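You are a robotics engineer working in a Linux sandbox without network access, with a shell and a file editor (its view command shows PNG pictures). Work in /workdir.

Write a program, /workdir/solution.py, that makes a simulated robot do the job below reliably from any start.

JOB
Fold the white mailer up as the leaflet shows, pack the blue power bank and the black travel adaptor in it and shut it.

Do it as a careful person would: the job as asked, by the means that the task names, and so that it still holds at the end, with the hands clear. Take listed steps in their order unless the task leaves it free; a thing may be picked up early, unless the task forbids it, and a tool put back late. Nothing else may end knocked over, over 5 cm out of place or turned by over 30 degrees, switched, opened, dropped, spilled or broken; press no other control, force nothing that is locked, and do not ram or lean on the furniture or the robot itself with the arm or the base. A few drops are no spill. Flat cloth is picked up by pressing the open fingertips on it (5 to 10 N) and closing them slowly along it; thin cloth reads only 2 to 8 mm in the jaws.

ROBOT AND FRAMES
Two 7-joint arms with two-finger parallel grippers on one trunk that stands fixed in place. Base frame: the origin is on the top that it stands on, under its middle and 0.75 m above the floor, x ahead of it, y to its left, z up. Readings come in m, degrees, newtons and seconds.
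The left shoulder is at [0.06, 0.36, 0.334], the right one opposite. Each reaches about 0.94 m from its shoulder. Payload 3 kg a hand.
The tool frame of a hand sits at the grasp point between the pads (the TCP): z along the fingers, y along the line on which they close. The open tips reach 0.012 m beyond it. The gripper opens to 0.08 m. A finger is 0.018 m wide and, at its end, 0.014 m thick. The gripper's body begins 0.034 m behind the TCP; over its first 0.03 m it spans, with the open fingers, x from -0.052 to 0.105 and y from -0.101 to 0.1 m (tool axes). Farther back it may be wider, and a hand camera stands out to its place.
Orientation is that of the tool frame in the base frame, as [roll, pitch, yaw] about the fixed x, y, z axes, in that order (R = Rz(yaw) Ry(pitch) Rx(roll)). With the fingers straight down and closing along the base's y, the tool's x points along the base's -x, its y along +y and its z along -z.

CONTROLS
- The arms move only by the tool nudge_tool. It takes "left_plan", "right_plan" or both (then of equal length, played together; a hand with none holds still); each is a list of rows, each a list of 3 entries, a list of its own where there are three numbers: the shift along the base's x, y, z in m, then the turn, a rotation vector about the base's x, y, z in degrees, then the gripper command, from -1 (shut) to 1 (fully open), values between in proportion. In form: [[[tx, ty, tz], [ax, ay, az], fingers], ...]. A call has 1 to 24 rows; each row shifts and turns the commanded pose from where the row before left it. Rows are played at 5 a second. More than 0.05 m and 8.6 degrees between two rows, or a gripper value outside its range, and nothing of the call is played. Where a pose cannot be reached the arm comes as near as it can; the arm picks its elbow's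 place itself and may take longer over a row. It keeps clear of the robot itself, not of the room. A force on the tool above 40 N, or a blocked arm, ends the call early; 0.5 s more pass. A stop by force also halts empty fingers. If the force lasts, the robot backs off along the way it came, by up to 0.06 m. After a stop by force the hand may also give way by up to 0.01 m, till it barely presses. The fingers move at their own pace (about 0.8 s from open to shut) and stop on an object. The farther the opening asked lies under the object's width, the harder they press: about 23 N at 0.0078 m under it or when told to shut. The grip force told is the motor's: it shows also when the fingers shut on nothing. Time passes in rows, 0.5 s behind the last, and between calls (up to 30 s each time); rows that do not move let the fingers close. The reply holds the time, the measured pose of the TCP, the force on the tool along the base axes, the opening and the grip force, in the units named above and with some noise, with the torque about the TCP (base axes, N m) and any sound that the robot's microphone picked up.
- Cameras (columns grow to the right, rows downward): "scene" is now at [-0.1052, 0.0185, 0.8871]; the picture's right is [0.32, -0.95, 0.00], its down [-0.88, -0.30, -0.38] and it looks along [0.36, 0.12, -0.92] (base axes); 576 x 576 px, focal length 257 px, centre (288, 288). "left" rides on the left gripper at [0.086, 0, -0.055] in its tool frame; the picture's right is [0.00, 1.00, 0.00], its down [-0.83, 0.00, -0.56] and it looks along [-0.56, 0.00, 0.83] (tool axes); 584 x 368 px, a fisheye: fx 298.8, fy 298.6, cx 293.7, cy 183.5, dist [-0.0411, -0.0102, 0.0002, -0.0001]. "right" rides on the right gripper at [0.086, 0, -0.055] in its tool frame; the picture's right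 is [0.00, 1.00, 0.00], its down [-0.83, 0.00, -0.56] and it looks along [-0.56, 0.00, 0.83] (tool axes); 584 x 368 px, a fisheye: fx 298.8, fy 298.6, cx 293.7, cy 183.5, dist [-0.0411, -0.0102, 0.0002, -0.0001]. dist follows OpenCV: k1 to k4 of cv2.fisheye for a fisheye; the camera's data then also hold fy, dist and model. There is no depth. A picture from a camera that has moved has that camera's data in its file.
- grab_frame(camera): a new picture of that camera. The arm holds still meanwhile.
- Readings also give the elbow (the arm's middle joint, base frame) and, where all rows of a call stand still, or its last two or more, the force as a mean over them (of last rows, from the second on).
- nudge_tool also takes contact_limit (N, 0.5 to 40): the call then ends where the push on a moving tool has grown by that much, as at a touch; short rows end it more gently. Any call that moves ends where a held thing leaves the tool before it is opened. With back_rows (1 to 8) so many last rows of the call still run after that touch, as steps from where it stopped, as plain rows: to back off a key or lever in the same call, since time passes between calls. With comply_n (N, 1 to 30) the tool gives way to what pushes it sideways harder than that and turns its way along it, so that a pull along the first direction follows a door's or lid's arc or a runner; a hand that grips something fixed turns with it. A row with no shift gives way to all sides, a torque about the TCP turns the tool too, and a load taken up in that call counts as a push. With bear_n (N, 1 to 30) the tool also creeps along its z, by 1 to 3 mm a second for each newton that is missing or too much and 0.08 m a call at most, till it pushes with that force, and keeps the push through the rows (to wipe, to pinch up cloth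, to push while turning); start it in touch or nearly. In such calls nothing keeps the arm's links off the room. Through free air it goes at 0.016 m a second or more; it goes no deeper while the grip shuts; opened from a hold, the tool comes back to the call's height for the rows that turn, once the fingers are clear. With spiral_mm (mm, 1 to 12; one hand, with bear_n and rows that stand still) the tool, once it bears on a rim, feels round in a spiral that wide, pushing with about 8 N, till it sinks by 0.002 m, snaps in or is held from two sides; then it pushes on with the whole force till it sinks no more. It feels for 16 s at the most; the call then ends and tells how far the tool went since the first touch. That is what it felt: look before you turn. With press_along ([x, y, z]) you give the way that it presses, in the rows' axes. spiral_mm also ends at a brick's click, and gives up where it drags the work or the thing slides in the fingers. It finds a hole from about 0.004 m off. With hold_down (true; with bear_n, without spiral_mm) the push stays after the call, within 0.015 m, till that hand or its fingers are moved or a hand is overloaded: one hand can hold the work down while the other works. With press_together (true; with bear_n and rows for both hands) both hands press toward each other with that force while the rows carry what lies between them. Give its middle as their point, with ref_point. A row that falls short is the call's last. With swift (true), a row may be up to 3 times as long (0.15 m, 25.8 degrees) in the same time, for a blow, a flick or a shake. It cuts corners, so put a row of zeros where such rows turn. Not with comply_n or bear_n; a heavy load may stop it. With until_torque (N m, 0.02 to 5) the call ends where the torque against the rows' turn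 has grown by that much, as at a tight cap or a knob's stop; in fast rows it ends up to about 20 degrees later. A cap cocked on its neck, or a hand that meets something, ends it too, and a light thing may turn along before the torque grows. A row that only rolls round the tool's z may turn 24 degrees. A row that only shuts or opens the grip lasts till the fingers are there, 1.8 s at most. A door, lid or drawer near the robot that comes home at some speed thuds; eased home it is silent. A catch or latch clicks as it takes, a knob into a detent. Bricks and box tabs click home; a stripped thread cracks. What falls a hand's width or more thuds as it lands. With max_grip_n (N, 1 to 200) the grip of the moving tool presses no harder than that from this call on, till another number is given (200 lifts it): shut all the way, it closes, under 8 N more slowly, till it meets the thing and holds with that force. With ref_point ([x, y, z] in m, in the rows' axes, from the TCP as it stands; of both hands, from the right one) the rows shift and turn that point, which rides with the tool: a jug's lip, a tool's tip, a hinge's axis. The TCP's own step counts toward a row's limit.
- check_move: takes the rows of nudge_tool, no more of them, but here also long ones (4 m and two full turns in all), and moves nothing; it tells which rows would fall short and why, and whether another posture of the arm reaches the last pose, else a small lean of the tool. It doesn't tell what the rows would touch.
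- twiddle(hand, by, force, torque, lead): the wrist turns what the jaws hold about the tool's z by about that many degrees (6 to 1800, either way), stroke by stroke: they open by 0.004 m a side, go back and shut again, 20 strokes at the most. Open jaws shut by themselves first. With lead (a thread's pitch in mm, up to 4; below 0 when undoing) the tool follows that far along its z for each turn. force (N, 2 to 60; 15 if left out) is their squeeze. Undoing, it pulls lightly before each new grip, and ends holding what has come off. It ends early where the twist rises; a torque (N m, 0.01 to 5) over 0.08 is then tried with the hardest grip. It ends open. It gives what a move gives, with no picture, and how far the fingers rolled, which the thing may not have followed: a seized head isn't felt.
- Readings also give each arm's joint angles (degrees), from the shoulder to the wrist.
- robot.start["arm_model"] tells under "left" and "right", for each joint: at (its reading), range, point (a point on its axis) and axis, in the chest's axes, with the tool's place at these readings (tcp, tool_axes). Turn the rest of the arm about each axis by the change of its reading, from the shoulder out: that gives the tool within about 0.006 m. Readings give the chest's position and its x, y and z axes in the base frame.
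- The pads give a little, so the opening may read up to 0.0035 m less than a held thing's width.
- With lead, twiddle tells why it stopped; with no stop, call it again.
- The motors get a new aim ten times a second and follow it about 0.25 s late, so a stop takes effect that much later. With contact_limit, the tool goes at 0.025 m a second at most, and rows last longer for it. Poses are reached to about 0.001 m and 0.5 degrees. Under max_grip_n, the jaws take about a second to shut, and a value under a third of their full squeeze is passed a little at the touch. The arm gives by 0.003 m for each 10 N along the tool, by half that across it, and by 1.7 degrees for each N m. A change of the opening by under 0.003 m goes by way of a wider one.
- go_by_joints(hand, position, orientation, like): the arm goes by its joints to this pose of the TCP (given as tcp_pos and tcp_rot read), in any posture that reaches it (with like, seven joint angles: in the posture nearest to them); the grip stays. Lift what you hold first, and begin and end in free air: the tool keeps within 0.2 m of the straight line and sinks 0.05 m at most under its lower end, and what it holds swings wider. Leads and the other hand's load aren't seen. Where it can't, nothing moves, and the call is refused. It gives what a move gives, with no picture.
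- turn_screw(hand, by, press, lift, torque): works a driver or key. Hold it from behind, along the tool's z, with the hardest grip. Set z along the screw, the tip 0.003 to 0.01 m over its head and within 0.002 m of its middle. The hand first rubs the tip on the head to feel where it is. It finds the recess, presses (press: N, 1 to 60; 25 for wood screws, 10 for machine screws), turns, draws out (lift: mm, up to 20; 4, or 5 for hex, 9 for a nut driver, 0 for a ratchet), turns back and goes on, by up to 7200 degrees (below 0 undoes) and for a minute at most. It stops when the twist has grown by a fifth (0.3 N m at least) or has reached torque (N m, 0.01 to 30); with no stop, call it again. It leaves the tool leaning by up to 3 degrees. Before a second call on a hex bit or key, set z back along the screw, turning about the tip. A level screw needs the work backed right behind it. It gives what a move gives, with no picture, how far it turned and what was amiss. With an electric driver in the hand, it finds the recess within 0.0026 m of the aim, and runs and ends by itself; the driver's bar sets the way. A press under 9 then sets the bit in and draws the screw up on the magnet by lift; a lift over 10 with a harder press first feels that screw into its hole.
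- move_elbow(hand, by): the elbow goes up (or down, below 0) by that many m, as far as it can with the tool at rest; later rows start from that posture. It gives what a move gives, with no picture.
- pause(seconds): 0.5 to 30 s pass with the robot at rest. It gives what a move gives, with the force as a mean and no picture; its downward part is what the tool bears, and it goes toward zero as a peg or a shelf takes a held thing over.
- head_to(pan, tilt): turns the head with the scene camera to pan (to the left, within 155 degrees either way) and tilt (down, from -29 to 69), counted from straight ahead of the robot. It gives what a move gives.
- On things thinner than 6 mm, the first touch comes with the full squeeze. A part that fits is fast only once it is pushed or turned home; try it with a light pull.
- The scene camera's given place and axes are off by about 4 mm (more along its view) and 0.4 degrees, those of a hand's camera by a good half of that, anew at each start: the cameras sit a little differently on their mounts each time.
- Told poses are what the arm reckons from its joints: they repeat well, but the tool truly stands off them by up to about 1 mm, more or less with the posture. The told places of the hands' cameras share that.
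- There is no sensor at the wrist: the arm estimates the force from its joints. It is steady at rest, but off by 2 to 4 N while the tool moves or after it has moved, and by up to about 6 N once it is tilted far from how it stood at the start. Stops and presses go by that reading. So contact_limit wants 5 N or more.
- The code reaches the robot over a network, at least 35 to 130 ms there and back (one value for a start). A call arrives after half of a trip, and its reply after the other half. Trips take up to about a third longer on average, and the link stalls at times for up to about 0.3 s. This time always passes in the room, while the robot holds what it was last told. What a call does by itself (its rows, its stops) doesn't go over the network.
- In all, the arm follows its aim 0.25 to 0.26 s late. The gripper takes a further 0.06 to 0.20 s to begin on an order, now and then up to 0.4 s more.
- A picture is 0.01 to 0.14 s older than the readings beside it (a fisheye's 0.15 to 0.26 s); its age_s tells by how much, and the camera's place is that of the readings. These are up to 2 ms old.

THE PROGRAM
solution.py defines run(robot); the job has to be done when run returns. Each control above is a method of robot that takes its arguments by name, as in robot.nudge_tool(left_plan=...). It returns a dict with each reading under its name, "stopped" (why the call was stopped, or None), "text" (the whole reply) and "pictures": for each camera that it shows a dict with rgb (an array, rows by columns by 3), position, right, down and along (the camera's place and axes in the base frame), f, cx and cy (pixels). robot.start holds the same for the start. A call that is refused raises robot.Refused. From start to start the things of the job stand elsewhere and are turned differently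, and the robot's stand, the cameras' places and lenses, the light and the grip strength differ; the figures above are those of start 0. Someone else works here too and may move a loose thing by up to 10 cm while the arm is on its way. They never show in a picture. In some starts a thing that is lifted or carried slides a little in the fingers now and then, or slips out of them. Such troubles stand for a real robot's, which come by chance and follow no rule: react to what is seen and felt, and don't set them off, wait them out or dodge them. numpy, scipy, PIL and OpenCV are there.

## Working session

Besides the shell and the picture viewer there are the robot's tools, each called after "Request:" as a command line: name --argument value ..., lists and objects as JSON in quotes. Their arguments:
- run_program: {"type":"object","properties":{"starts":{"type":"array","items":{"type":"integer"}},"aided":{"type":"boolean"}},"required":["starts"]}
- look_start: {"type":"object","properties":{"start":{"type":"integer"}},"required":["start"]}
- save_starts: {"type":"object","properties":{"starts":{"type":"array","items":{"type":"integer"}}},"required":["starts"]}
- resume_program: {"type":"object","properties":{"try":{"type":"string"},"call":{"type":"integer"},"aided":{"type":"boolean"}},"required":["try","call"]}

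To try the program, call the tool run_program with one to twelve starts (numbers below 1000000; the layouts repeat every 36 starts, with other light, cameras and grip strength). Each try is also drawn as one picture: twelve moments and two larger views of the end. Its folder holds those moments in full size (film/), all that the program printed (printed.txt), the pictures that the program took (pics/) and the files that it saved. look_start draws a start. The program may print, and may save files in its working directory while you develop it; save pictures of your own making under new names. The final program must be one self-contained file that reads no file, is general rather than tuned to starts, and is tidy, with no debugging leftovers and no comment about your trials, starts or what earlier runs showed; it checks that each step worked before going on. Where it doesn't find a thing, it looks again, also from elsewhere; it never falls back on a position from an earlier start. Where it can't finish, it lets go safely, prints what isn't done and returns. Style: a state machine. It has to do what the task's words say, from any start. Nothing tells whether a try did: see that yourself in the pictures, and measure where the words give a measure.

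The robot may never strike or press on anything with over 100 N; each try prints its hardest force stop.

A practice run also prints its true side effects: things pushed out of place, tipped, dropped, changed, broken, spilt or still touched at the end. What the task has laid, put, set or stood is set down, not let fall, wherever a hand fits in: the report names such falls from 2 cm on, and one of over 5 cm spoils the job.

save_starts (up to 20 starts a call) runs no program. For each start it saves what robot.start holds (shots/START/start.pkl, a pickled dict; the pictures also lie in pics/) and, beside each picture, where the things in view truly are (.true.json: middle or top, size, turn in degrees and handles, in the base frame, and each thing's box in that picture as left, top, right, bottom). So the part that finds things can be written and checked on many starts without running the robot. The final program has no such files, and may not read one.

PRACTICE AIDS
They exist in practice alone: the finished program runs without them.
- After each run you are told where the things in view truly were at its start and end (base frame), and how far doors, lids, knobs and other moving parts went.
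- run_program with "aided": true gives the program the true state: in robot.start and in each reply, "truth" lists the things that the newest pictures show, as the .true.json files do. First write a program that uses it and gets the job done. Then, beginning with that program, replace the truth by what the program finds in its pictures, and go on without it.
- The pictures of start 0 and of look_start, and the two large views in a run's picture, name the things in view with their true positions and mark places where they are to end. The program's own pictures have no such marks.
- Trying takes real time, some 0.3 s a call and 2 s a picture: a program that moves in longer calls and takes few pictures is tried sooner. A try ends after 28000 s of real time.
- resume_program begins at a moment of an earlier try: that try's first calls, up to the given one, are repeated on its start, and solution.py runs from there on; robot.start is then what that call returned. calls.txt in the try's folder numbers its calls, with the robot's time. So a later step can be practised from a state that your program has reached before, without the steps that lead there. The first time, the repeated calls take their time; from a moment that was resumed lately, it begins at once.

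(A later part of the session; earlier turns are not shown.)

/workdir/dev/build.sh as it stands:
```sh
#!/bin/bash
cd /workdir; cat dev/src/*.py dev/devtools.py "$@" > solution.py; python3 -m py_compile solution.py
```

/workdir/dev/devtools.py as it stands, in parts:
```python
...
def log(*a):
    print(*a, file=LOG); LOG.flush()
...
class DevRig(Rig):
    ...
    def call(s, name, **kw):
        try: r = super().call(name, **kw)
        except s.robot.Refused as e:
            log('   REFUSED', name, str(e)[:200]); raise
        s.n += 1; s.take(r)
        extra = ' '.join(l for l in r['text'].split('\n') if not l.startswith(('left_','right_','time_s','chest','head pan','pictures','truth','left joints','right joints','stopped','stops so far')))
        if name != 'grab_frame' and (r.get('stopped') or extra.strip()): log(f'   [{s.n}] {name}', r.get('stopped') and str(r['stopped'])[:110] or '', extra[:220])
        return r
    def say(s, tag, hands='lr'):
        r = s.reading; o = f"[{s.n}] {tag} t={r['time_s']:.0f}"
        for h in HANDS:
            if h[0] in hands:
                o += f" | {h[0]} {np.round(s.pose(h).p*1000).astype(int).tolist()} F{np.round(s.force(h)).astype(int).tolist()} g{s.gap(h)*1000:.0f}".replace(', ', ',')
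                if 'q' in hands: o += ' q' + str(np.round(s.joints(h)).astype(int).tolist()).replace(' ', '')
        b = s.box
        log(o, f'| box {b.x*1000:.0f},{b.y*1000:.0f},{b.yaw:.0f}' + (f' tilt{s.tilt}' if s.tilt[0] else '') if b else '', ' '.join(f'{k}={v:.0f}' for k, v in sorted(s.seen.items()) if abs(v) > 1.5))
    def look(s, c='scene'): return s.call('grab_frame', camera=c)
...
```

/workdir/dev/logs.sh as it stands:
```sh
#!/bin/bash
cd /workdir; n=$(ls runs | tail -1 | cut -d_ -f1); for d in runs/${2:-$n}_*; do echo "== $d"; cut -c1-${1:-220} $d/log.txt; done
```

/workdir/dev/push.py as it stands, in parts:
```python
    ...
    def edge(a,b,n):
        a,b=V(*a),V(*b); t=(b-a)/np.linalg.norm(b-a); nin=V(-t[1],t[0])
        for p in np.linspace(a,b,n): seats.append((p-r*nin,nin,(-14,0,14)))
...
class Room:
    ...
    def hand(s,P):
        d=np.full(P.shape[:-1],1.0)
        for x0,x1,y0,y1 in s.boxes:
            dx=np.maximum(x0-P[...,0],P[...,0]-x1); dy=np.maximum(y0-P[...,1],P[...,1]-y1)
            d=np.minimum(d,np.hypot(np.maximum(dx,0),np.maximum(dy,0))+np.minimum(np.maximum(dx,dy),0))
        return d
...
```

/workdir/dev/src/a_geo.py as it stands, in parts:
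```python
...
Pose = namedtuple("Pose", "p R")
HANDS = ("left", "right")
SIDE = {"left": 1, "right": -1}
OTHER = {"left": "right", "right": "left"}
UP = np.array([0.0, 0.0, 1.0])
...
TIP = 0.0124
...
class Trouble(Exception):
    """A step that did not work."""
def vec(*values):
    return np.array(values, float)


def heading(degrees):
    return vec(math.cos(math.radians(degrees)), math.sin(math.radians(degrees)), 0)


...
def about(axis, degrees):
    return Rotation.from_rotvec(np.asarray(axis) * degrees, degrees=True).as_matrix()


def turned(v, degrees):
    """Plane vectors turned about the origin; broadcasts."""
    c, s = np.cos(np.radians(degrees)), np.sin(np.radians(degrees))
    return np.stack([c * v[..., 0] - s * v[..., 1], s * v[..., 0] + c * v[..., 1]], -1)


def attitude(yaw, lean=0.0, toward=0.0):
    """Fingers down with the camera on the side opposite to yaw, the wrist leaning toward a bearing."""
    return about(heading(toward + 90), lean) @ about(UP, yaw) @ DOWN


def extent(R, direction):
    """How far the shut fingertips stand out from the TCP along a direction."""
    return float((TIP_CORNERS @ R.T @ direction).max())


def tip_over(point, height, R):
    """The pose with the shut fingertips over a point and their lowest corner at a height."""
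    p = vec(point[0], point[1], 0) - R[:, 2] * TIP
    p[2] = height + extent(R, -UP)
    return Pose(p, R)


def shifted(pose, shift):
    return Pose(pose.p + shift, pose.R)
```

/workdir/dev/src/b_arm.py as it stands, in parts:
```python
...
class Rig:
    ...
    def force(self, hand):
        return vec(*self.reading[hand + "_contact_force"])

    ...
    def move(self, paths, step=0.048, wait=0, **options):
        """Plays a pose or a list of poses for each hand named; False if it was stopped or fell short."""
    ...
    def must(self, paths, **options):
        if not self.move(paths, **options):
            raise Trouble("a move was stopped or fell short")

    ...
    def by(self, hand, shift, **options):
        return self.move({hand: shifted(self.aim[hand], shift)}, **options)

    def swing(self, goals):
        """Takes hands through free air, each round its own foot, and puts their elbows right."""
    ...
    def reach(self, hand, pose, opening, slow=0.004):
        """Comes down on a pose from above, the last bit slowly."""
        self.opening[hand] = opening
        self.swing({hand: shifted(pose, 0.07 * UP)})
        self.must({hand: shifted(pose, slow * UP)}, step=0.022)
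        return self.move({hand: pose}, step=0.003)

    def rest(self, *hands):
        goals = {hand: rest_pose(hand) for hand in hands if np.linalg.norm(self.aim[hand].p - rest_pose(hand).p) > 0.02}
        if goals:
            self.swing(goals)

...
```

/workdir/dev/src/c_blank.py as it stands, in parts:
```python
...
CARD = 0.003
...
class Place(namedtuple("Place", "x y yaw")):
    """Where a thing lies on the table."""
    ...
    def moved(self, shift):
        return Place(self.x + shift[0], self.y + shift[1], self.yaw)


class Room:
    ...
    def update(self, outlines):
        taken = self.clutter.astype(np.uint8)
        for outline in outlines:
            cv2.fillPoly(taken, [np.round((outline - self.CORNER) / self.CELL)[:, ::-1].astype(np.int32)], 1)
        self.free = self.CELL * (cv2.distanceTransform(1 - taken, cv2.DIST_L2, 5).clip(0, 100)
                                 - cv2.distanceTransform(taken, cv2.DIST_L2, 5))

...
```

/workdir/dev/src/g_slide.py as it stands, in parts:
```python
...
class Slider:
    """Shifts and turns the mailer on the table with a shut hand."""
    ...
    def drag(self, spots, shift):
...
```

```bash
cd /workdir; dev/logs.sh 190
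```

```text
== runs/022_start0
blue power bank Place(x=0.151, y=-0.184, yaw=-51.0)
[20] aside t=32 | l [220,720,85] F[3,-1,-1] g80 | r [420,-359,260] F[-1,0,1] g80 | box 229,227,122 
blue power bank Place(x=0.221, y=0.72, yaw=156.0)
black travel adaptor Place(x=0.314, y=0.6, yaw=-57.0)
[23] blank t=35 | box 229,227,122 
  push left [0.3984 0.1465] [0.3858 0.2503]
[31] blank t=49 | box 190,273,138 
  push left [0.2809 0.097 ] [0.3823 0.2869]
[39] blank t=64 | box 189,370,177 
  drag [ 0.0292 -0.2291]
[48] blank t=86 | box 216,246,172 
  push left [0.4246 0.147 ] [0.3848 0.3591]
[56] blank t=101 | box 158,309,-150 
  push left [0.3908 0.1636] [0.3693 0.266 ]
[63] blank t=112 | box 102,339,-137 
  push left [0.2316 0.0702] [0.3912 0.2159]
[72] blank t=132 | box 107,375,-104 
  push left [0.3621 0.2202] [0.3978 0.2916]
[79] blank t=143 | box 107,389,-91 
  drag [-0.047  -0.3879]
   [80] nudge_tool  right hand out of reach, approached as far as the arm can: row 19 (row 19: the arm would meet the other arm; short by 0.015 m and 1.0 degrees)
   REFUSED go_by_joints it found no way there; nothing moved
Traceback (most recent call last):
  File "solution.py", line 729, in run
    try: experiment(robot)
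         ~~~~~~~~~~^^^^^^^
  File "solution.py", line 744, in experiment
    slider.slide_flat(Place(0.06, 0, -90)); rig.say('DONE')
    ~~~~~~~~~~~~~~~~~^^^^^^^^^^^^^^^^^^^^^
  File "solution.py", line 649, in slide_flat
    self.drag([np.r_[spot, 0] for spot in spots[order]], path)
    ~~~~~~~~~^^^^^^^^^^^^^^^^^^^^^^^^^^^^^^^^^^^^^^^^^^^^^^^^^
  File "solution.py", line 742, in drag
    def drag(s, d): log('  drag', d); D(s, d)
                                      ~^^^^^^
  File "solution.py", line 625, in drag
    rig.reach(hand, pose, opening=0)
    ~~~~~~~~~^^^^^^^^^^^^^^^^^^^^^^^
  File "solution.py", line 276, in reach
    self.swing({hand: shifted(pose, 0.07 * UP)})
    ~~~~~~~~~~^^^^^^^^^^^^^^^^^^^^^^^^^^^^^^^^^^
  File "solution.py", line 271, in swing
    raise Trouble("the %s hand did not get to its place" % hand)
<run_path>.Trouble: the right hand did not get to its place

== runs/022_start24
blue power bank Place(x=0.12, y=0.568, yaw=-107.0)
black travel adaptor Place(x=0.089, y=-0.173, yaw=-122.0)
[18] aside t=26 | l [420,360,260] F[0,-1,0] g80 | r [548,-441,89] F[4,1,0] g80 | box 160,188,-140 
black travel adaptor Place(x=0.541, y=-0.441, yaw=170.0)
[21] blank t=28 | box 160,188,-140 
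  drag [-0.0542 -0.0613]
[30] blank t=46 | box 103,127,-137 
  push right [0.2934 0.109 ] [0.1977 0.1517]
[37] blank t=64 | box 6,120,-123 
  push left [ 0.1968 -0.1094] [0.3074 0.0419]
[45] blank t=81 | box 9,153,-94 
  push left [ 0.2025 -0.0179] [0.2106 0.0068]
[52] blank t=97 | box 6,164,-89 
  drag [ 0.054  -0.1651]
[62] blank t=120 | box 53,43,-94 
  push left [ 0.2465 -0.1279] [ 0.2546 -0.1032]
[69] blank t=135 | box 49,55,-90 
  drag [ 0.011 -0.055]
[77] blank t=151 | box 67,-4,-93 
[77] DONE t=151 | l [419,360,258] F[-1,-1,2] g0 | r [420,-358,261] F[0,1,-1] g0 | box 67,-4,-93 
== runs/022_start29
blue power bank Place(x=0.091, y=-0.142, yaw=133.0)
   [24] nudge_tool stopped in row 5 (right hand): the force on the tool changed by as much as was asked; the commanded pose now l 
[26] aside t=38 | l [420,360,260] F[1,0,3] g0 | r [285,-114,90] F[0,0,0] g80 | box 258,268,67 
blue power bank Place(x=0.28, y=-0.119, yaw=137.0)
   [38] nudge_tool stopped in row 5 (right hand): the force on the tool changed by as much as was asked; the commanded pose now l 
[40] aside t=55 | l [420,360,260] F[-1,-1,3] g0 | r [283,-118,88] F[1,1,-1] g80 | box 258,268,67 
blue power bank Place(x=0.28, y=-0.121, yaw=138.0)
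   [52] nudge_tool stopped in row 5 (right hand): the force on the tool changed by as much as was asked; the commanded pose now l 
[54] aside t=74 | l [420,360,260] F[-1,0,2] g0 | r [282,-116,88] F[1,0,-1] g80 | box 258,268,67 
black travel adaptor Place(x=0.187, y=0.661, yaw=60.0)
[57] blank t=76 | box 258,268,67 
  push left [0.3576 0.5027] [0.4021 0.3502]
[65] blank t=90 | box 214,174,46 
  push left [0.3964 0.2175] [0.3328 0.0724]
[73] blank t=104 | box 139,126,22 
  drag [ 0.0639 -0.1026]
[82] blank t=124 | box 202,28,22 
  push left [0.3476 0.1623] [0.3656 0.1052]
   [86] nudge_tool stopped in row 7 (left hand): the force on the tool passed its limit at 40 N (the readings are from after the  
[89] blank t=134 | box 200,24,19 
  drag [-0.0001 -0.1617]
[98] blank t=155 | box 203,-66,29 
  drag [0.0066 0.0926]
[107] blank t=173 | box 210,20,31 
  push left [0.3975 0.0148] [ 0.3214 -0.0896]
[114] blank t=187 | box 146,-5,11 
  drag [0.0456 0.1051]
[123] blank t=207 | box 191,98,12 
  push left [ 0.1871 -0.0521] [ 0.1557 -0.0274]
[130] blank t=222 | box 179,125,8 
  push left [0.3876 0.224 ] [ 0.3503 -0.0169]
[138] blank t=241 | box 118,55,-35 
  push left [ 0.3381 -0.0149] [ 0.1749 -0.156 ]
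[146] blank t=260 | box 38,40,-73 
  drag [ 0.0487 -0.0578]
[154] blank t=275 | box 90,-15,-74 
  push left [ 0.3585 -0.0722] [ 0.2718 -0.1308]
[161] blank t=289 | box 87,-15,-75 
  push left [0.4161 0.0318] [ 0.3633 -0.0587]
[168] blank t=303 | box 52,-20,-81 
  push left [ 0.3842 -0.0079] [ 0.3514 -0.0581]
[175] blank t=316 | box 19,-25,-87 
  push right [0.299  0.0783] [0.3047 0.0634]
[182] blank t=328 | box 19,-28,-89 
  drag [0.041  0.0269]
[190] blank t=344 | box 66,5,-90 
[190] DONE t=344 | l [418,360,261] F[0,-1,3] g0 | r [420,-356,259] F[0,1,1] g0 | box 66,5,-90 
== runs/022_start9
blue power bank Place(x=0.261, y=0.551, yaw=72.0)
black travel adaptor Place(x=0.256, y=-0.165, yaw=87.0)
   [18] nudge_tool stopped in row 5 (left hand): the force on the tool changed by as much as was asked; the commanded pose now li 
[20] aside t=36 | l [180,720,86] F[-1,1,0] g80 | r [421,-360,261] F[1,-1,0] g80 | box 78,155,-91 
black travel adaptor Place(x=0.181, y=0.719, yaw=-18.0)
[23] blank t=38 | box 78,155,-91 
  drag [-0.018  -0.1539]
[33] blank t=61 | box 63,13,-94 
  push right [0.3137 0.1247] [0.2908 0.1371]
[40] blank t=76 | box 49,7,-91 
  drag [ 0.011  -0.0059]
[49] blank t=89 | box 61,1,-91 
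[49] DONE t=89 | l [420,361,260] F[0,0,0] g0 | r [421,-360,260] F[2,0,-1] g0 | box 61,1,-91 
```

```bash
cd /workdir/dev; cat > src/h_fold.py <<'E'


# ---------------------------------------------------------------------------- folding

class Flap(namedtuple("Flap", "hinge outward length R")):
    """A panel with a level hinge on the table, and how a shut hand stands that pushes it from its edge."""

    def at(self, distance, height):
        """The tip's side that faces the hinge at that distance from it, its lowest corner at that height."""
        pose = tip_over(self.hinge, height, self.R)
        ahead = (pose.p - self.hinge) @ self.outward - extent(self.R, -self.outward)
        return shifted(pose, (distance - ahead) * self.outward)

    def arc(self, angle, overlap, bias=0.0):
        """The tip behind the panel, raised by that angle, and that far past its edge."""
        s, c = math.sin(math.radians(angle)), math.cos(math.radians(angle))
        if angle <= 90:
            return self.at(self.length * c + CARD / 2 * s - bias, max(0.001, CARD / 2 + self.length * s - overlap))
        radius = self.length - overlap
        return self.at(radius * c + CARD / 2 * s, radius * s + CARD / 2 * (1 - c))
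E
cat >> devtools.py <<'E'
def fine_box(rig):
    """box place from the pivots of the parts"""
    P = {'front wall': (0, -0.0615), 'back wall': (0, 0.0615), 'left outer wall': (-0.093, 0), 'right outer wall': (0.093, 0)}
    flat = {'tuck flap': (0, 0.254), 'lid': (0, 0.134), 'left lid wing': (-0.082, 0.194), 'right lid wing': (0.082, 0.194)}
    b = rig.box; A = [(0, 0)]; W = [(b.x, b.y)]
    for n, t in rig.things.items():
        if n in rig.fresh and 'pivot' in t and t['pivot'][2] < 0.0035:
            loc = turned(vec(*t['pivot'][:2]) - (b.x, b.y), -b.yaw)
            if n[13:] in P or n[13:] in flat: A.append({**P, **flat}[n[13:]]); W.append(t['pivot'][:2])
    A, W = np.array(A, float), np.array(W, float); a, w = A - A.mean(0), W - W.mean(0)
    if len(A) < 3: return b
    yaw = math.degrees(math.atan2((a[:,0]*w[:,1]-a[:,1]*w[:,0]).sum(), (a*w).sum())); o = W.mean(0) - turned(A.mean(0), yaw)
    res = np.abs(turned(A, yaw) + o - W).max()
    if res > 0.002: log('   fine_box residual', res)
    return Place(o[0], o[1], yaw)
E
cat > x2.py <<'E'
def raise_flap(rig, hand, flap, hold, key):
    other = OTHER[hand]; L = flap.length
    rig.opening.update(left=0, right=0)
    rig.swing({hand: flap.at(L + 0.012, 0.07), other: shifted(hold, 0.07 * UP)}); rig.say('over', 'lrq')
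    rig.must({hand: flap.at(L + 0.012, 0.006), other: shifted(hold, 0.004 * UP)}, step=0.02)
    rig.must({hand: [flap.at(L + 0.012, 0.001), flap.at(L - 0.003, 0.001)]}, step=0.003); rig.say('pushed', hand[0])
    flap = flap._replace(hinge=flap.hinge - 0.003 * flap.outward)
    rig.must({other: shifted(hold, -0.006 * UP)}, step=0.002); rig.say('hold', other[0])
    rig.must({hand: [flap.at(L - 0.003, 0.001)] + [flap.arc(a, 0.0005, 0.003) for a in np.linspace(0, 42, 12)]}, wait=1); rig.say('lift', hand[0])
    rig.must({hand: [flap.arc(42, 0.0005, -0.004), flap.at(L + 0.006, L * 0.6), flap.at(L + 0.006, L * 0.33 - 0.011)]}, step=0.015); rig.say('rest', hand[0])
    rig.must({hand: [flap.arc(a, 0.011, 0.003) for a in np.linspace(18, 60, 10)]}, step=0.005); rig.say('60', hand[0])
    return flap
def experiment(robot):
    rig = DevRig(robot); rig.look(); box = fine_box(rig); log(box, {n: t['pivot'] for n, t in rig.things.items() if 'pivot' in t})
    flap = Flap(box.at(0.082, 0.206), heading(box.yaw), 0.063, attitude(box.yaw + 180))
    hold = tip_over(box.at(-0.06, 0.225), CARD, attitude(box.yaw))
    flap = raise_flap(rig, 'right', flap, hold, 'rw')
    if rig.ang['rw'] < 45: return
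    rig.must({'right': [flap.arc(a, 0.011) for a in (70, 80, 90, 100, 110, 120)]}); rig.say('120', 'r')
    rig.by('left', vec(0.03, 0.08, 0.06), step=0.02); rig.say('released', 'l')
    for a in (130, 140, 150, 160, 170, 178):
        ok = rig.move({'right': [flap.arc(a - 5, 0.011), flap.arc(a, 0.011)]}, wait=1); rig.say('%d' % a, 'r')
        if not ok or rig.force('right')[2] > 12: break
    rig.call('pause', seconds=6); rig.say('held', 'r')
    rig.move({'right': [flap.arc(b, 0.011) for b in np.arange(a, 60, -10)]}, wait=2); rig.say('back', 'r')
    rig.call('pause', seconds=6); rig.say('later', 'r')
E
cd ..; dev/build.sh dev/x2.py
```

```text
(no output)
```

Request:
resume_program --try "022_start9" --call 49 --aided true

```text
start 9: the program ran to its end; ended at 110 s after 8 calls; force stops 0; side effects: post box lid is still touched; picture: runs/023_start9/film.png
truly, at the start (base frame, m): white mailer middle [0.078, 0.155, 0.002], turned -91.0 degrees; blue power bank middle [0.261, 0.551, 0.011], turned 72.0 degrees; white mailer inside top [0.082, 0.155, 0.003], turned -91.0 degrees; black travel adaptor middle [0.256, -0.165, 0.013], turned 87.0 degrees; yellow long-sleeved t-shirt middle [0.565, 0.044, 0.024], its own corners (two of the hem, then the upper outer ends) [[0.627, 0.084, 0.009], [0.631, 0.043, 0.006], [0.601, -0.035, 0.008], [0.488, 0.052, 0.006]], the middle of its top edge [0.589, -0.039, 0.006], 18% lying open; red t-shirt middle [0.552, 0.34, 0.023], its own corners (two of the hem, then the upper outer ends) [[0.636, 0.308, 0.007], [0.553, 0.295, 0.026], [0.521, 0.387, 0.006], [0.629, 0.224, 0.006]], the middle of its top edge [0.461, 0.346, 0.008], 25% lying open; laundry tray middle [0.56, 0.19, 0.02],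 turned -90.0 degrees; white mailer tuck flap middle [0.365, 0.149, 0.002], turned to -0.0 degrees (shut 90.0, open 0.0); mailer leaflet middle [0.591, 0.748, 0.133], turned -91.0 degrees; white mailer left lid wing middle [0.275, 0.26, 0.002], turned to 0.0 degrees (shut 90.0, open 0.0); white mailer right lid wing middle [0.27, 0.041, 0.002], turned to 0.0 degrees (shut 90.0, open 0.0); white mailer lid middle [0.272, 0.151, 0.002], turned to -0.0 degrees (shut 90.0, open 0.0); white mailer left back ear middle [0.177, 0.271, 0.002], turned to 0.0 degrees (shut 90.0, open 0.0); white mailer left inner wall middle [0.082, 0.364, 0.002], turned to 0.0 degrees (shut 90.0, open 0.0); white mailer right back ear middle [0.171, 0.035, 0.002], turned to 0.0 degrees (shut 90.0, open 0.0)
truly, at the end (base frame, m): white mailer middle [0.06, 0.003, 0.002], turned -91.0 degrees; blue power bank middle [0.261, 0.551, 0.011], turned 72.0 degrees; white mailer inside top [0.064, 0.003, 0.003], turned -91.0 degrees; black travel adaptor middle [0.181, 0.719, 0.013], turned -18.0 degrees; white mailer right lid wing middle [0.254, -0.109, 0.004], turned to 4.5 degrees (shut 90.0, open 0.0); white mailer left lid wing middle [0.256, 0.11, 0.002], turned to 0.1 degrees (shut 90.0, open 0.0); white mailer lid middle [0.255, 0.0, 0.002], turned to -0.0 degrees (shut 90.0, open 0.0); white mailer tuck flap middle [0.348, -0.001, 0.002], turned to 0.1 degrees (shut 90.0, open 0.0); white mailer right back ear middle [0.156, -0.116, 0.002], turned to 0.0 degrees (shut 90.0, open 0.0); white mailer back wall middle [0.159, 0.002, 0.002], turned to -0.0 degrees (shut 90.0, open 0.0); white mailer left back ear middle [0.158, 0.119, 0.002], turned to 0.1 degrees (shut 90.0, open 0.0);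 white mailer right outer wall middle [0.059, -0.127, 0.002], turned to 0.0 degrees (shut 90.0, open 0.0); white mailer right wall top middle [0.059, -0.167, 0.002], turned to -0.0 degrees (shut 90.0, open 0.0); white mailer right inner wall middle [0.058, -0.207, 0.002], turned to -0.0 degrees (shut 90.0, open 0.0); white mailer left outer wall middle [0.062, 0.133, 0.002], turned to 0.0 degrees (shut 90.0, open 0.0); white mailer left wall top middle [0.062, 0.172, 0.002], turned to 0.0 degrees (shut 90.0, open 0.0)
truly, parts that move: white mailer tuck flap turns from 90 (shut) to 0 (open) degrees: -0 at the start, -0 to 0.1 on the way, 0.1 at the end; white mailer left lid wing turns from 90 (shut) to 0 (open) degrees: 0 at the start, 0 to 0.1 on the way, 0.1 at the end; white mailer right lid wing turns from 90 (shut) to 0 (open) degrees: 0 at the start, 0 to 4.5 on the way, 4.5 at the end; white mailer lid turns from 90 (shut) to 0 (open) degrees: -0 at the start, -0 to -0 on the way, -0 at the end; white mailer left back ear turns from 90 (shut) to 0 (open) degrees: 0 at the start, 0 to 0.1 on the way, 0.1 at the end; white mailer left inner wall turns from 90 (shut) to 0 (open) degrees: 0 at the start, 0 to 0 on the way, -0 at the end; white mailer right back ear turns from 90 (shut) to 0 (open) degrees: 0 at the start, 0 to 0 on the way, 0 at the end; white mailer back wall turns from 90 (shut) to 0 (open) degrees: -0 at the start, -0 to -0 on the way, -0 at the end
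```

```bash
cd /workdir; dev/logs.sh 500
```

```text
== runs/023_start9
Place(x=np.float64(0.06028079785992224), y=np.float64(0.0008940681492077295), yaw=-91.122450832563) {'white mailer right lid wing': [0.252, -0.085, 0.002], 'white mailer left lid wing': [0.255, 0.079, 0.002], 'white mailer left back ear': [0.161, 0.089, 0.002], 'white mailer right back ear': [0.158, -0.091, 0.002], 'white mailer tuck flap': [0.315, -0.004, 0.002]}
[2] over t=94 | l [286,56,85] F[0,1,0] g0 q[60,5,-6,160,1,15,-38] | r [263,-169,82] F[2,0,1] g0 q[-25,-39,93,170,80,39,-97] | box 61,1,-91 
[4] pushed t=99 | r [262,-155,14] F[0,0,-1] g0 | box 60,3,-91 
[5] hold t=100 | l [286,55,15] F[-4,5,18] g0 | box 60,3,-91 
[6] lift t=104 | r [263,-138,55] F[2,0,0] g0 | box 60,3,-91 rw=4
[7] rest t=105 | r [262,-161,22] F[1,0,1] g0 | box 60,3,-91 rw=4
[8] 60 t=110 | r [262,-122,57] F[1,-1,0] g0 | box 60,3,-91 rw=4
```

```bash
cd /workdir/dev; cat > x2.py <<'E'
def raise_flap(rig, hand, flap, hold, key):
    other = OTHER[hand]; L = flap.length
    rig.opening.update(left=0, right=0)
    rig.swing({hand: flap.at(L + 0.008, 0.07), other: shifted(hold, 0.07 * UP)}); rig.say('over', 'lrq')
    rig.must({hand: flap.at(L + 0.008, 0.006), other: shifted(hold, 0.004 * UP)}, step=0.02)
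    rig.must({hand: [flap.at(L + 0.008, 0.0003), flap.at(L - 0.003, 0.0003)]}, step=0.003); rig.say('pushed', hand[0])
    flap = flap._replace(hinge=flap.hinge - 0.003 * flap.outward)
    rig.must({other: shifted(hold, -0.007 * UP)}, step=0.002); rig.say('hold', other[0])
    rig.must({hand: flap.at(L - 0.003, 0.0003)}, step=0.002, wait=1); rig.say('preload', hand[0])
    for a0, a1 in ((0, 5), (5, 10), (10, 15), (15, 20)):
        rig.must({hand: [flap.at(L * math.cos(math.radians(a)) - 0.003, 0.0003 + L * math.sin(math.radians(a))) for a in np.linspace(a0, a1, 4)[1:]]}); rig.say('lift %d' % a1, hand[0])
    rig.must({hand: [flap.at(L + 0.004, 0.3 * L), flap.at(L + 0.004, 0.001)]}, step=0.012); rig.say('rest', hand[0])
    for A in ((4, 4, 8, 12, 16, 20), (24, 28, 32, 36, 40), (45, 50, 55, 60), (70, 80, 90)):
        rig.must({hand: [flap.arc(a, np.interp(a, (45, 85), (0.005, 0.011)), np.interp(a, (30, 55), (0.0025, 0))) for a in A]}); rig.say('arc %d' % A[-1], hand[0])
    return flap
def crease(rig, hand, flap, away, key):
    if rig.ang[key] < 45: raise Trouble('not raised')
    rig.must({hand: [flap.arc(a, 0.011) for a in (100, 110, 120)]}); rig.say('120', hand[0])
    rig.by(OTHER[hand], 0.06 * UP, step=0.02); rig.by(OTHER[hand], away); rig.say('released', hand[0])
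    for a in (130, 140, 150, 160, 170, 178):
        ok = rig.move({hand: [flap.arc(a - 5, 0.011), flap.arc(a, 0.011)]}, wait=1); rig.say('%d' % a, hand[0])
        if not ok or rig.force(hand)[2] > 12: break
    rig.call('pause', seconds=6); rig.say('held', hand[0])
    rig.move({hand: [flap.arc(b, 0.011) for b in np.arange(a, 60, -10)]}, wait=2); rig.say('back', hand[0])
    rig.by(hand, 0.06 * UP); rig.say('later', hand[0])
def experiment(robot):
    rig = DevRig(robot); rig.look(); box = fine_box(rig); log(box)
    box = box.moved((-0.000, 0))
    flap = Flap(box.at(0.04, 0.254), heading(box.yaw + 90), 0.064, attitude(box.yaw + 270))
    hold = tip_over(box.at(-0.06, 0.15), CARD, attitude(box.yaw + 90))
    flap = raise_flap(rig, 'right', flap, hold, 'T')
    crease(rig, 'right', flap, vec(0.08, 0.14, 0.03), 'T')
    rig.rest(*HANDS); rig.look(); rig.say('look', '')
    box = fine_box(rig); log(box)
    Slider(rig, None).drag([box.at(0, 0.11)], vec(0.12 - box.x, -box.y)); rig.rest(*HANDS); rig.look(); rig.say('dragged', '')
    box = fine_box(rig); log(box)
    flap = Flap(box.at(0.082, 0.206), heading(box.yaw), 0.063, attitude(box.yaw + 180))
    hold = tip_over(box.at(-0.05, 0.145), CARD, attitude(box.yaw))
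    flap = raise_flap(rig, 'right', flap, hold, 'rw')
    crease(rig, 'right', flap, vec(0.05, 0.14, 0.03), 'rw')
E
cd ..; dev/build.sh dev/x2.py
```

```text
(no output)
```

Request:
resume_program --try "022_start9" --call 49 --aided true

```text
start 9: the program ran to its end; ended at 113 s after 15 calls; force stops 0; side effects: post box lid is still touched; picture: runs/024_start9/film.png
truly, at the start (base frame, m): white mailer middle [0.078, 0.155, 0.002], turned -91.0 degrees; blue power bank middle [0.261, 0.551, 0.011], turned 72.0 degrees; white mailer inside top [0.082, 0.155, 0.003], turned -91.0 degrees; black travel adaptor middle [0.256, -0.165, 0.013], turned 87.0 degrees; yellow long-sleeved t-shirt middle [0.565, 0.044, 0.024], its own corners (two of the hem, then the upper outer ends) [[0.627, 0.084, 0.009], [0.631, 0.043, 0.006], [0.601, -0.035, 0.008], [0.488, 0.052, 0.006]], the middle of its top edge [0.589, -0.039, 0.006], 18% lying open; red t-shirt middle [0.552, 0.34, 0.023], its own corners (two of the hem, then the upper outer ends) [[0.636, 0.308, 0.007], [0.553, 0.295, 0.026], [0.521, 0.387, 0.006], [0.629, 0.224, 0.006]], the middle of its top edge [0.461, 0.346, 0.008], 25% lying open; laundry tray middle [0.56, 0.19, 0.02], turned -90.0 degrees; white mailer tuck flap middle [0.365, 0.149, 0.002], turned to -0.0 degrees (shut 90.0, open 0.0); mailer leaflet middle [0.591, 0.748, 0.133], turned -91.0 degrees; white mailer left lid wing middle [0.275, 0.26, 0.002], turned to 0.0 degrees (shut 90.0, open 0.0); white mailer right lid wing middle [0.27, 0.041, 0.002], turned to 0.0 degrees (shut 90.0, open 0.0); white mailer lid middle [0.272, 0.151, 0.002], turned to -0.0 degrees (shut 90.0, open 0.0); white mailer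 left back ear middle [0.177, 0.271, 0.002], turned to 0.0 degrees (shut 90.0, open 0.0); white mailer left inner wall middle [0.082, 0.364, 0.002], turned to 0.0 degrees (shut 90.0, open 0.0); white mailer right back ear middle [0.171, 0.035, 0.002], turned to 0.0 degrees (shut 90.0, open 0.0)
truly, at the end (base frame, m): white mailer middle [0.053, 0.005, 0.002], turned -93.0 degrees; blue power bank middle [0.261, 0.551, 0.011], turned 72.0 degrees; black travel adaptor middle [0.181, 0.719, 0.013], turned -18.0 degrees; white mailer left lid wing middle [0.252, 0.105, 0.002], turned to 0.3 degrees (shut 90.0, open 0.0); white mailer lid middle [0.247, -0.004, 0.002], turned to 0.1 degrees (shut 90.0, open 0.0); white mailer tuck flap middle [0.34, -0.008, 0.002], turned to 0.0 degrees (shut 90.0, open 0.0); white mailer left back ear middle [0.155, 0.118, 0.002], turned to 0.2 degrees (shut 90.0, open 0.0); white mailer back wall middle [0.151, 0.0, 0.002], turned to -0.1 degrees (shut 90.0, open 0.0); white mailer right lid wing middle [0.242, -0.113, 0.002], turned to 0.1 degrees (shut 90.0, open 0.0); white mailer left outer wall middle [0.059, 0.135, 0.002], turned to 0.0 degrees (shut 90.0, open 0.0); white mailer right back ear middle [0.144, -0.117, 0.002], turned to 0.0 degrees (shut 90.0, open 0.0); white mailer left wall top middle [0.06, 0.174, 0.002], turned to 0.0 degrees (shut 90.0, open 0.0); white mailer left inner wall middle [0.062, 0.214, 0.002], turned to -0.0 degrees (shut 90.0, open 0.0); white mailer right outer wall middle [0.047, -0.125, 0.002], turned to -0.0 degrees (shut 90.0, open 0.0); yellow long-sleeved t-shirt middle [0.565, 0.044, 0.024], its own corners (two of the hem, then the upper outer ends) [[0.627, 0.084, 0.009], [0.631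, 0.043, 0.006], [0.601, -0.035, 0.008], [0.488, 0.052, 0.006]], the middle of its top edge [0.589, -0.039, 0.006], 18% lying open; white mailer left front ear middle [-0.039, 0.126, 0.002], turned to 0.0 degrees (shut 90.0, open 0.0)
truly, parts that move: white mailer tuck flap turns from 90 (shut) to 0 (open) degrees: -0 at the start, -0 to 13.3 on the way, 0 at the end; white mailer left lid wing turns from 90 (shut) to 0 (open) degrees: 0 at the start, 0 to 0.3 on the way, 0.3 at the end; white mailer right lid wing turns from 90 (shut) to 0 (open) degrees: 0 at the start, 0 to 0.1 on the way, 0.1 at the end; white mailer lid turns from 90 (shut) to 0 (open) degrees: -0 at the start, -0 to 0.1 on the way, 0.1 at the end; white mailer left back ear turns from 90 (shut) to 0 (open) degrees: 0 at the start, 0 to 0.2 on the way, 0.2 at the end; white mailer left inner wall turns from 90 (shut) to 0 (open) degrees: 0 at the start, 0 to 0 on the way, -0 at the end; white mailer right back ear turns from 90 (shut) to 0 (open) degrees: 0 at the start, 0 to 0 on the way, 0 at the end; white mailer back wall turns from 90 (shut) to 0 (open) degrees: -0 at the start, -0.1 to -0 on the way, -0.1 at the end
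```

```bash
cd /workdir; dev/logs.sh 220
```

```text
== runs/024_start9
Place(x=np.float64(0.06028079785992224), y=np.float64(0.0008940681492077295), yaw=-91.122450832563)
[2] over t=94 | l [212,58,86] F[1,1,1] g0 q[50,0,13,167,-1,13,64] | r [394,-46,82] F[2,-1,0] g0 q[52,14,-7,145,5,21,-140] | box 61,1,-91 
[4] pushed t=98 | r [383,-46,13] F[0,0,0] g0 | box 54,2,-91 
[5] hold t=100 | l [212,58,15] F[-3,5,19] g0 | box 54,2,-91 
[6] preload t=101 | r [382,-47,13] F[8,-2,0] g0 | box 54,2,-92 
[7] lift 5 t=102 | r [382,-47,18] F[8,-2,-1] g0 | box 54,3,-92 T=5
[8] lift 10 t=104 | r [381,-47,24] F[8,-2,-1] g0 | box 54,3,-92 T=9
[9] lift 15 t=105 | r [379,-47,29] F[6,-2,0] g0 | box 53,4,-92 T=12
[10] lift 20 t=106 | r [376,-46,35] F[0,0,0] g0 | box 53,4,-92 
[11] rest t=107 | r [387,-46,14] F[1,-1,0] g0 | box 53,4,-92 
[12] arc 20 t=109 | r [379,-47,30] F[6,-2,-1] g0 | box 53,5,-93 T=13
[13] arc 40 t=110 | r [367,-46,50] F[-1,1,0] g0 | box 53,5,-93 
[14] arc 60 t=112 | r [352,-46,62] F[1,2,0] g0 | box 53,5,-93 
[15] arc 90 t=113 | r [320,-45,67] F[1,0,1] g0 | box 53,5,-93 
Traceback (most recent call last):
  File "solution.py", line 749, in run
    try: experiment(robot)
         ~~~~~~~~~~^^^^^^^
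  File "solution.py", line 797, in experiment
    crease(rig, 'right', flap, vec(0.08, 0.14, 0.03), 'T')
    ~~~~~~^^^^^^^^^^^^^^^^^^^^^^^^^^^^^^^^^^^^^^^^^^^^^^^^
  File "solution.py", line 782, in crease
    if rig.ang[key] < 45: raise Trouble('not raised')
                          ^^^^^^^^^^^^^^^^^^^^^^^^^^^
<run_path>.Trouble: not raised
```

```bash
cd /workdir/dev; cat > x3.py <<'E'
def experiment(robot):
    rig = DevRig(robot); rig.look(); box = fine_box(rig); log(box)
    hand = 'right'; L = 0.0665
    hold = tip_over(box.at(-0.06, 0.15), CARD, attitude(box.yaw + 90))
    rig.reach('left', hold, 0); rig.by('left', -0.009 * UP, step=0.002); rig.say('hold')
    for name, R, gap in (('x', attitude(box.yaw + 270), 0), ('y', attitude(box.yaw + 180), 0), ('pad', about(heading(box.yaw), -4) @ attitude(box.yaw + 180), 0.06)):
        rig.opening[hand] = gap
        for pre in (0.003, 0.006):
            box = fine_box(rig)
            flap = Flap(box.at(0.045, 0.254), heading(box.yaw + 90), L, R)
            def at(d, z):
                if not gap: return flap.at(d, z)
                y = R[:, 1] * np.sign(R[:, 1] @ flap.outward)
                return Pose(flap.hinge + d * flap.outward + (z + 0.001) * UP - y * gap / 2 - R[:, 2] * TIP, R)
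            rig.move({hand: at(L + 0.003, 0.03)}, wait=3 if gap else 0)
            rig.must({hand: [at(L + 0.003, 0.005), at(L + 0.003, 0.0003)]}, step=0.006)
            rig.must({hand: at(L - pre, 0.0003)}, step=0.003); rig.say(f'{name} pre {pre}', 'r')
            rig.must({hand: [at(L * math.cos(math.radians(a)) - pre, 0.0003 + L * math.sin(math.radians(a))) for a in (4, 8, 11)]}); o = [rig.ang['T']]
            for _ in range(3): rig.call('pause', seconds=1.0); o.append(rig.ang['T'])
            rig.say(f'   {o}', 'r')
            rig.move({hand: [at(L + 0.003, 0.013), at(L + 0.003, 0.03)]})
E
cd ..; dev/build.sh dev/x3.py
```

```text
(no output)
```

Request:
resume_program --try "022_start9" --call 49 --aided true

```text
start 9: the program ran to its end; ended at 167 s after 53 calls; force stops 0; side effects: post box lid is still touched; picture: runs/025_start9/film.png
truly, at the start (base frame, m): white mailer middle [0.078, 0.155, 0.002], turned -91.0 degrees; blue power bank middle [0.261, 0.551, 0.011], turned 72.0 degrees; white mailer inside top [0.082, 0.155, 0.003], turned -91.0 degrees; black travel adaptor middle [0.256, -0.165, 0.013], turned 87.0 degrees; yellow long-sleeved t-shirt middle [0.565, 0.044, 0.024], its own corners (two of the hem, then the upper outer ends) [[0.627, 0.084, 0.009], [0.631, 0.043, 0.006], [0.601, -0.035, 0.008], [0.488, 0.052, 0.006]], the middle of its top edge [0.589, -0.039, 0.006], 18% lying open; red t-shirt middle [0.552, 0.34, 0.023], its own corners (two of the hem, then the upper outer ends) [[0.636, 0.308, 0.007], [0.553, 0.295, 0.026], [0.521, 0.387, 0.006], [0.629, 0.224, 0.006]], the middle of its top edge [0.461, 0.346, 0.008], 25% lying open; laundry tray middle [0.56, 0.19, 0.02], turned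 -90.0 degrees; white mailer tuck flap middle [0.365, 0.149, 0.002], turned to -0.0 degrees (shut 90.0, open 0.0); mailer leaflet middle [0.591, 0.748, 0.133], turned -91.0 degrees; white mailer left lid wing middle [0.275, 0.26, 0.002], turned to 0.0 degrees (shut 90.0, open 0.0); white mailer right lid wing middle [0.27, 0.041, 0.002], turned to 0.0 degrees (shut 90.0, open 0.0); white mailer lid middle [0.272, 0.151, 0.002], turned to -0.0 degrees (shut 90.0, open 0.0); white mailer left back ear middle [0.177, 0.271, 0.002], turned to 0.0 degrees (shut 90.0, open 0.0); white mailer left inner wall middle [0.082, 0.364, 0.002], turned to 0.0 degrees (shut 90.0, open 0.0); white mailer right back ear middle [0.171, 0.035, 0.002], turned to 0.0 degrees (shut 90.0, open 0.0)
truly, at the end (base frame, m): white mailer middle [0.054, 0.014, 0.002], turned -97.0 degrees; blue power bank middle [0.261, 0.551, 0.011], turned 72.0 degrees; white mailer inside top [0.058, 0.014, 0.003], turned -97.0 degrees; black travel adaptor middle [0.181, 0.719, 0.013], turned -18.0 degrees; white mailer tuck flap middle [0.339, -0.018, 0.002], turned to 0.2 degrees (shut 90.0, open 0.0); white mailer left lid wing middle [0.26, 0.101, 0.002], turned to 0.5 degrees (shut 90.0, open 0.0); white mailer lid middle [0.247, -0.008, 0.002], turned to 0.1 degrees (shut 90.0, open 0.0); white mailer back wall middle [0.152, 0.003, 0.002], turned to -0.1 degrees (shut 90.0, open 0.0); white mailer left back ear middle [0.163, 0.12, 0.002], turned to 0.3 degrees (shut 90.0, open 0.0); white mailer right lid wing middle [0.235, -0.117, 0.002], turned to 0.1 degrees (shut 90.0, open 0.0); white mailer left outer wall middle [0.069, 0.143, 0.002], turned to 0.0 degrees (shut 90.0, open 0.0); white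 mailer right back ear middle [0.137, -0.114, 0.002], turned to 0.1 degrees (shut 90.0, open 0.0); white mailer left wall top middle [0.073, 0.183, 0.002], turned to 0.0 degrees (shut 90.0, open 0.0); white mailer left inner wall middle [0.078, 0.222, 0.002], turned to -0.0 degrees (shut 90.0, open 0.0); yellow long-sleeved t-shirt middle [0.565, 0.044, 0.024], its own corners (two of the hem, then the upper outer ends) [[0.627, 0.084, 0.009], [0.631, 0.043, 0.006], [0.601, -0.035, 0.008], [0.488, 0.052, 0.006]], the middle of its top edge [0.589, -0.039, 0.006], 18% lying open; white mailer right outer wall middle [0.039, -0.115, 0.002], turned to 0.0 degrees (shut 90.0, open 0.0)
truly, parts that move: white mailer tuck flap turns from 90 (shut) to 0 (open) degrees: -0 at the start, -0 to 11.2 on the way, 0.2 at the end; white mailer left lid wing turns from 90 (shut) to 0 (open) degrees: 0 at the start, 0 to 0.5 on the way, 0.5 at the end; white mailer right lid wing turns from 90 (shut) to 0 (open) degrees: 0 at the start, 0 to 0.1 on the way, 0.1 at the end; white mailer lid turns from 90 (shut) to 0 (open) degrees: -0 at the start, -0 to 0.1 on the way, 0.1 at the end; white mailer left back ear turns from 90 (shut) to 0 (open) degrees: 0 at the start, 0 to 0.3 on the way, 0.3 at the end; white mailer left inner wall turns from 90 (shut) to 0 (open) degrees: 0 at the start, 0 to 0 on the way, -0 at the end; white mailer right back ear turns from 90 (shut) to 0 (open) degrees: 0 at the start, 0 to 0.1 on the way, 0.1 at the end; white mailer back wall turns from 90 (shut) to 0 (open) degrees: -0 at the start, -0.1 to -0 on the way, -0.1 at the end
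```

```bash
cd /workdir; dev/logs.sh 220
```

```text
== runs/025_start9
Place(x=np.float64(0.06028079785992224), y=np.float64(0.0008940681492077295), yaw=-91.122450832563)
[5] hold t=96 | l [212,57,15] F[-2,7,24] g0 | r [421,-359,260] F[2,0,0] g0 | box 61,1,-91 
[8] x pre 0.003 t=104 | r [389,-52,14] F[9,-4,-1] g0 | box 61,2,-91 
[12]    [10.6, 10.0, 9.7, 9.5] t=110 | r [386,-53,26] F[8,-1,-1] g0 | box 60,3,-92 T=10
[16] x pre 0.006 t=115 | r [386,-57,14] F[14,-6,1] g0 | box 59,4,-93 
[20]    [10.9, 10.8, 10.7, 10.6] t=121 | r [383,-56,26] F[12,-4,-1] g0 | box 58,5,-93 T=11
[24] y pre 0.003 t=127 | r [389,-59,13] F[8,-1,0] g0 | box 58,5,-93 
[28]    [10.7, 10.7, 10.7, 10.7] t=133 | r [387,-60,25] F[8,-2,-1] g0 | box 58,6,-93 T=11
[32] y pre 0.006 t=138 | r [387,-60,14] F[13,-5,0] g0 | box 57,7,-94 
[36]    [11.1, 11.2, 11.2, 11.2] t=144 | r [385,-61,26] F[13,-4,-1] g0 | box 57,7,-94 T=11
[40] pad pre 0.003 t=149 | r [343,-60,16] F[9,-1,0] g61 | box 56,9,-94 
[44]    [-0.0, -0.0, -0.0, -0.0] t=155 | r [339,-60,28] F[2,0,1] g60 | box 56,9,-94 
[48] pad pre 0.006 t=160 | r [339,-62,16] F[11,-1,1] g61 | box 54,14,-96 
[52]    [0.2, 0.2, 0.2, 0.2] t=166 | r [334,-62,29] F[2,0,0] g60 | box 54,14,-97 
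```

```bash
cd /workdir/dev; cat > x2.py <<'E'
def first_lift(flap, top=34, bias=0.003):
    L = flap.length
    return [flap.at(L * math.cos(math.radians(a)) - bias, L * math.sin(math.radians(a)) - 0.0005) for a in np.linspace(0, top, 9)]
def second_lift(flap, top):
    return [flap.arc(a, np.interp(a, (45, 85), (0.009, 0.012)), np.interp(a, (30, 55), (0.0025, 0))) for a in [12, 12, 17, 22, 28, 34, 40, 47, 54, 62, 70] + list(range(80, top + 1, 10))]
def tuck(rig):
    box = fine_box(rig); log(box); hand, other = 'right', 'left'
    flap = Flap(box.at(0.045, 0.254), heading(box.yaw + 90), 0.0665, attitude(box.yaw + 180)); L = flap.length
    hold = tip_over(box.at(-0.055, 0.19), CARD, attitude(box.yaw))
    rig.opening.update(left=0.06, right=0)
    rig.swing({hand: flap.at(L + 0.004, 0.07), other: shifted(hold, 0.07 * UP)}); rig.say('over', 'lrq')
    rig.must({hand: flap.at(L + 0.004, 0.006), other: shifted(hold, 0.004 * UP)}, step=0.02)
    rig.must({hand: [flap.at(L + 0.004, -0.0005), flap.at(L - 0.003, -0.0005)]}, step=0.003); rig.say('pushed', hand[0])
    flap = flap._replace(hinge=flap.hinge - 0.003 * flap.outward)
    rig.must({other: shifted(hold, -0.007 * UP)}, step=0.002); rig.say('hold', other[0])
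    rig.must({hand: first_lift(flap)}); rig.say('lift', hand[0])
    rig.must({hand: [flap.at(L + 0.004, 0.45 * L), flap.at(L + 0.004, 0.005)]}, step=0.012); rig.say('rest', hand[0])
    rig.must({hand: second_lift(flap, 120)}); rig.say('120', hand[0])
    if rig.ang['T'] < 45: raise Trouble('not raised')
    rig.by(other, vec(-0.03, 0.03, 0.08), step=0.02); rig.by(other, vec(0.1, 0.12, 0.03)); rig.say('released', hand[0])
    for a in (130, 140, 150, 160):
        ok = rig.move({hand: [flap.arc(a - 5, 0.012), flap.arc(a, 0.012)]}, wait=1); rig.say('%d' % a, hand[0])
        if not ok or rig.force(hand)[2] > 12: break
    rig.call('pause', seconds=5); rig.say('held', hand[0])
    rig.move({hand: [flap.arc(b, 0.012) for b in np.arange(a, 60, -10)]}, wait=2); rig.say('back', hand[0])
    rig.by(hand, 0.06 * UP)
def wings(rig):
    box = fine_box(rig); log(box); L = 0.063
    def both(f, turn): return {h: f(Flap(box.at(-SIDE[h] * 0.082, 0.206), heading(box.yaw + 90 + 90 * SIDE[h]), L, attitude(box.yaw + 90 - turn * SIDE[h]))) for h in HANDS}
    rig.opening.update(left=0, right=0)
    rig.swing(both(lambda f: f.at(L + 0.008, 0.07), 0)); rig.say('over', 'lrq')
    rig.must(both(lambda f: f.at(L + 0.008, 0.005), 0), step=0.02)
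    rig.must(both(lambda f: [f.at(L + 0.008, -0.0005), f.at(L - 0.0015, -0.0005)], 0), step=0.003); rig.say('squeeze')
    rig.must(both(lambda f: first_lift(f, 34, 0.002), 0)); rig.say('lift')
    rig.must(both(lambda f: f.at(L + 0.014, 0.5 * L), 0), step=0.012); rig.say('rest')
    rig.must(both(lambda f: [f.at(L + 0.014, 0.5 * L), f.at(L + 0.005, 0.005)], 90), step=0.012); rig.say('turned', 'lrq')
    rig.must(both(lambda f: second_lift(f, 120), 90)); rig.say('120', 'lrq')
    for a in (130, 140, 150):
        ok = rig.move(both(lambda f: [f.arc(a - 5, 0.012 + (a - 125) / 3000), f.arc(a, 0.012 + (a - 120) / 3000)], 90), wait=1); rig.say('%d' % a)
        if not ok or rig.force('left')[2] > 12: break
    rig.call('pause', seconds=5); rig.say('held')
    rig.move(both(lambda f: [f.arc(b, 0.014) for b in np.arange(a - 10, 60, -10)], 90), wait=2); rig.say('back')
    rig.move({h: shifted(rig.aim[h], 0.06 * UP) for h in HANDS})
def experiment(robot):
    rig = DevRig(robot); rig.look()
    tuck(rig)
    rig.rest(*HANDS); rig.look(); rig.say('look', '')
    box = fine_box(rig); log(box)
    Slider(rig, None).drag([box.at(0, 0.1)], vec(0.12 - box.x, -box.y)); rig.rest(*HANDS); rig.look(); rig.say('dragged', '')
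    wings(rig)
    rig.rest(*HANDS); rig.look(); rig.say('look', '')
E
cd ..; dev/build.sh dev/x2.py
```

```text
(no output)
```

Request:
resume_program --try "022_start9" --call 49 --aided true

```text
start 9: the program ran to its end; ended at 105 s after 8 calls; force stops 1, the hardest at 49 N; side effects: none; picture: runs/026_start9/film.png
truly, at the start (base frame, m): white mailer middle [0.078, 0.155, 0.002], turned -91.0 degrees; blue power bank middle [0.261, 0.551, 0.011], turned 72.0 degrees; white mailer inside top [0.082, 0.155, 0.003], turned -91.0 degrees; black travel adaptor middle [0.256, -0.165, 0.013], turned 87.0 degrees; yellow long-sleeved t-shirt middle [0.565, 0.044, 0.024], its own corners (two of the hem, then the upper outer ends) [[0.627, 0.084, 0.009], [0.631, 0.043, 0.006], [0.601, -0.035, 0.008], [0.488, 0.052, 0.006]], the middle of its top edge [0.589, -0.039, 0.006], 18% lying open; red t-shirt middle [0.552, 0.34, 0.023], its own corners (two of the hem, then the upper outer ends) [[0.636, 0.308, 0.007], [0.553, 0.295, 0.026], [0.521, 0.387, 0.006], [0.629, 0.224, 0.006]], the middle of its top edge [0.461, 0.346, 0.008], 25% lying open; laundry tray middle [0.56, 0.19, 0.02], turned -90.0 degrees; white mailer tuck flap middle [0.365, 0.149, 0.002], turned to -0.0 degrees (shut 90.0, open 0.0); mailer leaflet middle [0.591, 0.748, 0.133], turned -91.0 degrees; white mailer left lid wing middle [0.275, 0.26, 0.002], turned to 0.0 degrees (shut 90.0, open 0.0); white mailer right lid wing middle [0.27, 0.041, 0.002], turned to 0.0 degrees (shut 90.0, open 0.0); white mailer lid middle [0.272, 0.151, 0.002], turned to -0.0 degrees (shut 90.0, open 0.0); white mailer left back ear middle [0.177, 0.271, 0.002], turned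 to 0.0 degrees (shut 90.0, open 0.0); white mailer left inner wall middle [0.082, 0.364, 0.002], turned to 0.0 degrees (shut 90.0, open 0.0); white mailer right back ear middle [0.171, 0.035, 0.002], turned to 0.0 degrees (shut 90.0, open 0.0)
truly, at the end (base frame, m): white mailer middle [0.036, 0.04, 0.002], turned -100.0 degrees; blue power bank middle [0.261, 0.551, 0.011], turned 72.0 degrees; white mailer inside top [0.04, 0.039, 0.003], turned -100.0 degrees; black travel adaptor middle [0.181, 0.719, 0.013], turned -18.0 degrees; white mailer lid middle [0.227, 0.004, 0.002], turned to -0.1 degrees (shut 90.0, open 0.0); white mailer left lid wing middle [0.247, 0.112, 0.002], turned to 1.1 degrees (shut 90.0, open 0.0); white mailer tuck flap middle [0.315, -0.012, 0.015], turned to 24.9 degrees (shut 90.0, open 0.0); white mailer back wall middle [0.133, 0.022, 0.002], turned to 0.0 degrees (shut 90.0, open 0.0); white mailer left back ear middle [0.153, 0.138, 0.002], turned to 1.3 degrees (shut 90.0, open 0.0); white mailer right lid wing middle [0.208, -0.103, 0.002], turned to 0.1 degrees (shut 90.0, open 0.0); white mailer right back ear middle [0.11, -0.093, 0.002], turned to 0.0 degrees (shut 90.0, open 0.0); white mailer left outer wall middle [0.06, 0.168, 0.002], turned to 0.3 degrees (shut 90.0, open 0.0); white mailer left wall top middle [0.067, 0.207, 0.002], turned to 0.1 degrees (shut 90.0, open 0.0); yellow long-sleeved t-shirt middle [0.565, 0.044, 0.024], its own corners (two of the hem, then the upper outer ends) [[0.627, 0.084, 0.009], [0.631, 0.043, 0.006], [0.601, -0.035, 0.008], [0.488, 0.052, 0.006]], the middle of its top edge [0.589, -0.039, 0.006], 18% lying open; white mailer left inner wall middle [0.074, 0.245, 0.002], turned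 to 0.1 degrees (shut 90.0, open 0.0); white mailer right outer wall middle [0.012, -0.088, 0.002], turned to 0.1 degrees (shut 90.0, open 0.0)
truly, parts that move: white mailer tuck flap turns from 90 (shut) to 0 (open) degrees: -0 at the start, -0 to 33.6 on the way, 24.9 at the end; white mailer left lid wing turns from 90 (shut) to 0 (open) degrees: 0 at the start, 0 to 1.1 on the way, 1.1 at the end; white mailer right lid wing turns from 90 (shut) to 0 (open) degrees: 0 at the start, 0 to 0.1 on the way, 0.1 at the end; white mailer lid turns from 90 (shut) to 0 (open) degrees: -0 at the start, -0.1 to -0 on the way, -0.1 at the end; white mailer left back ear turns from 90 (shut) to 0 (open) degrees: 0 at the start, 0 to 1.3 on the way, 1.3 at the end; white mailer left inner wall turns from 90 (shut) to 0 (open) degrees: 0 at the start, 0 to 0.1 on the way, 0.1 at the end; white mailer right back ear turns from 90 (shut) to 0 (open) degrees: 0 at the start, 0 to 0 on the way, 0 at the end; white mailer back wall turns from 90 (shut) to 0 (open) degrees: -0 at the start, -0.1 to -0 on the way, 0 at the end
```

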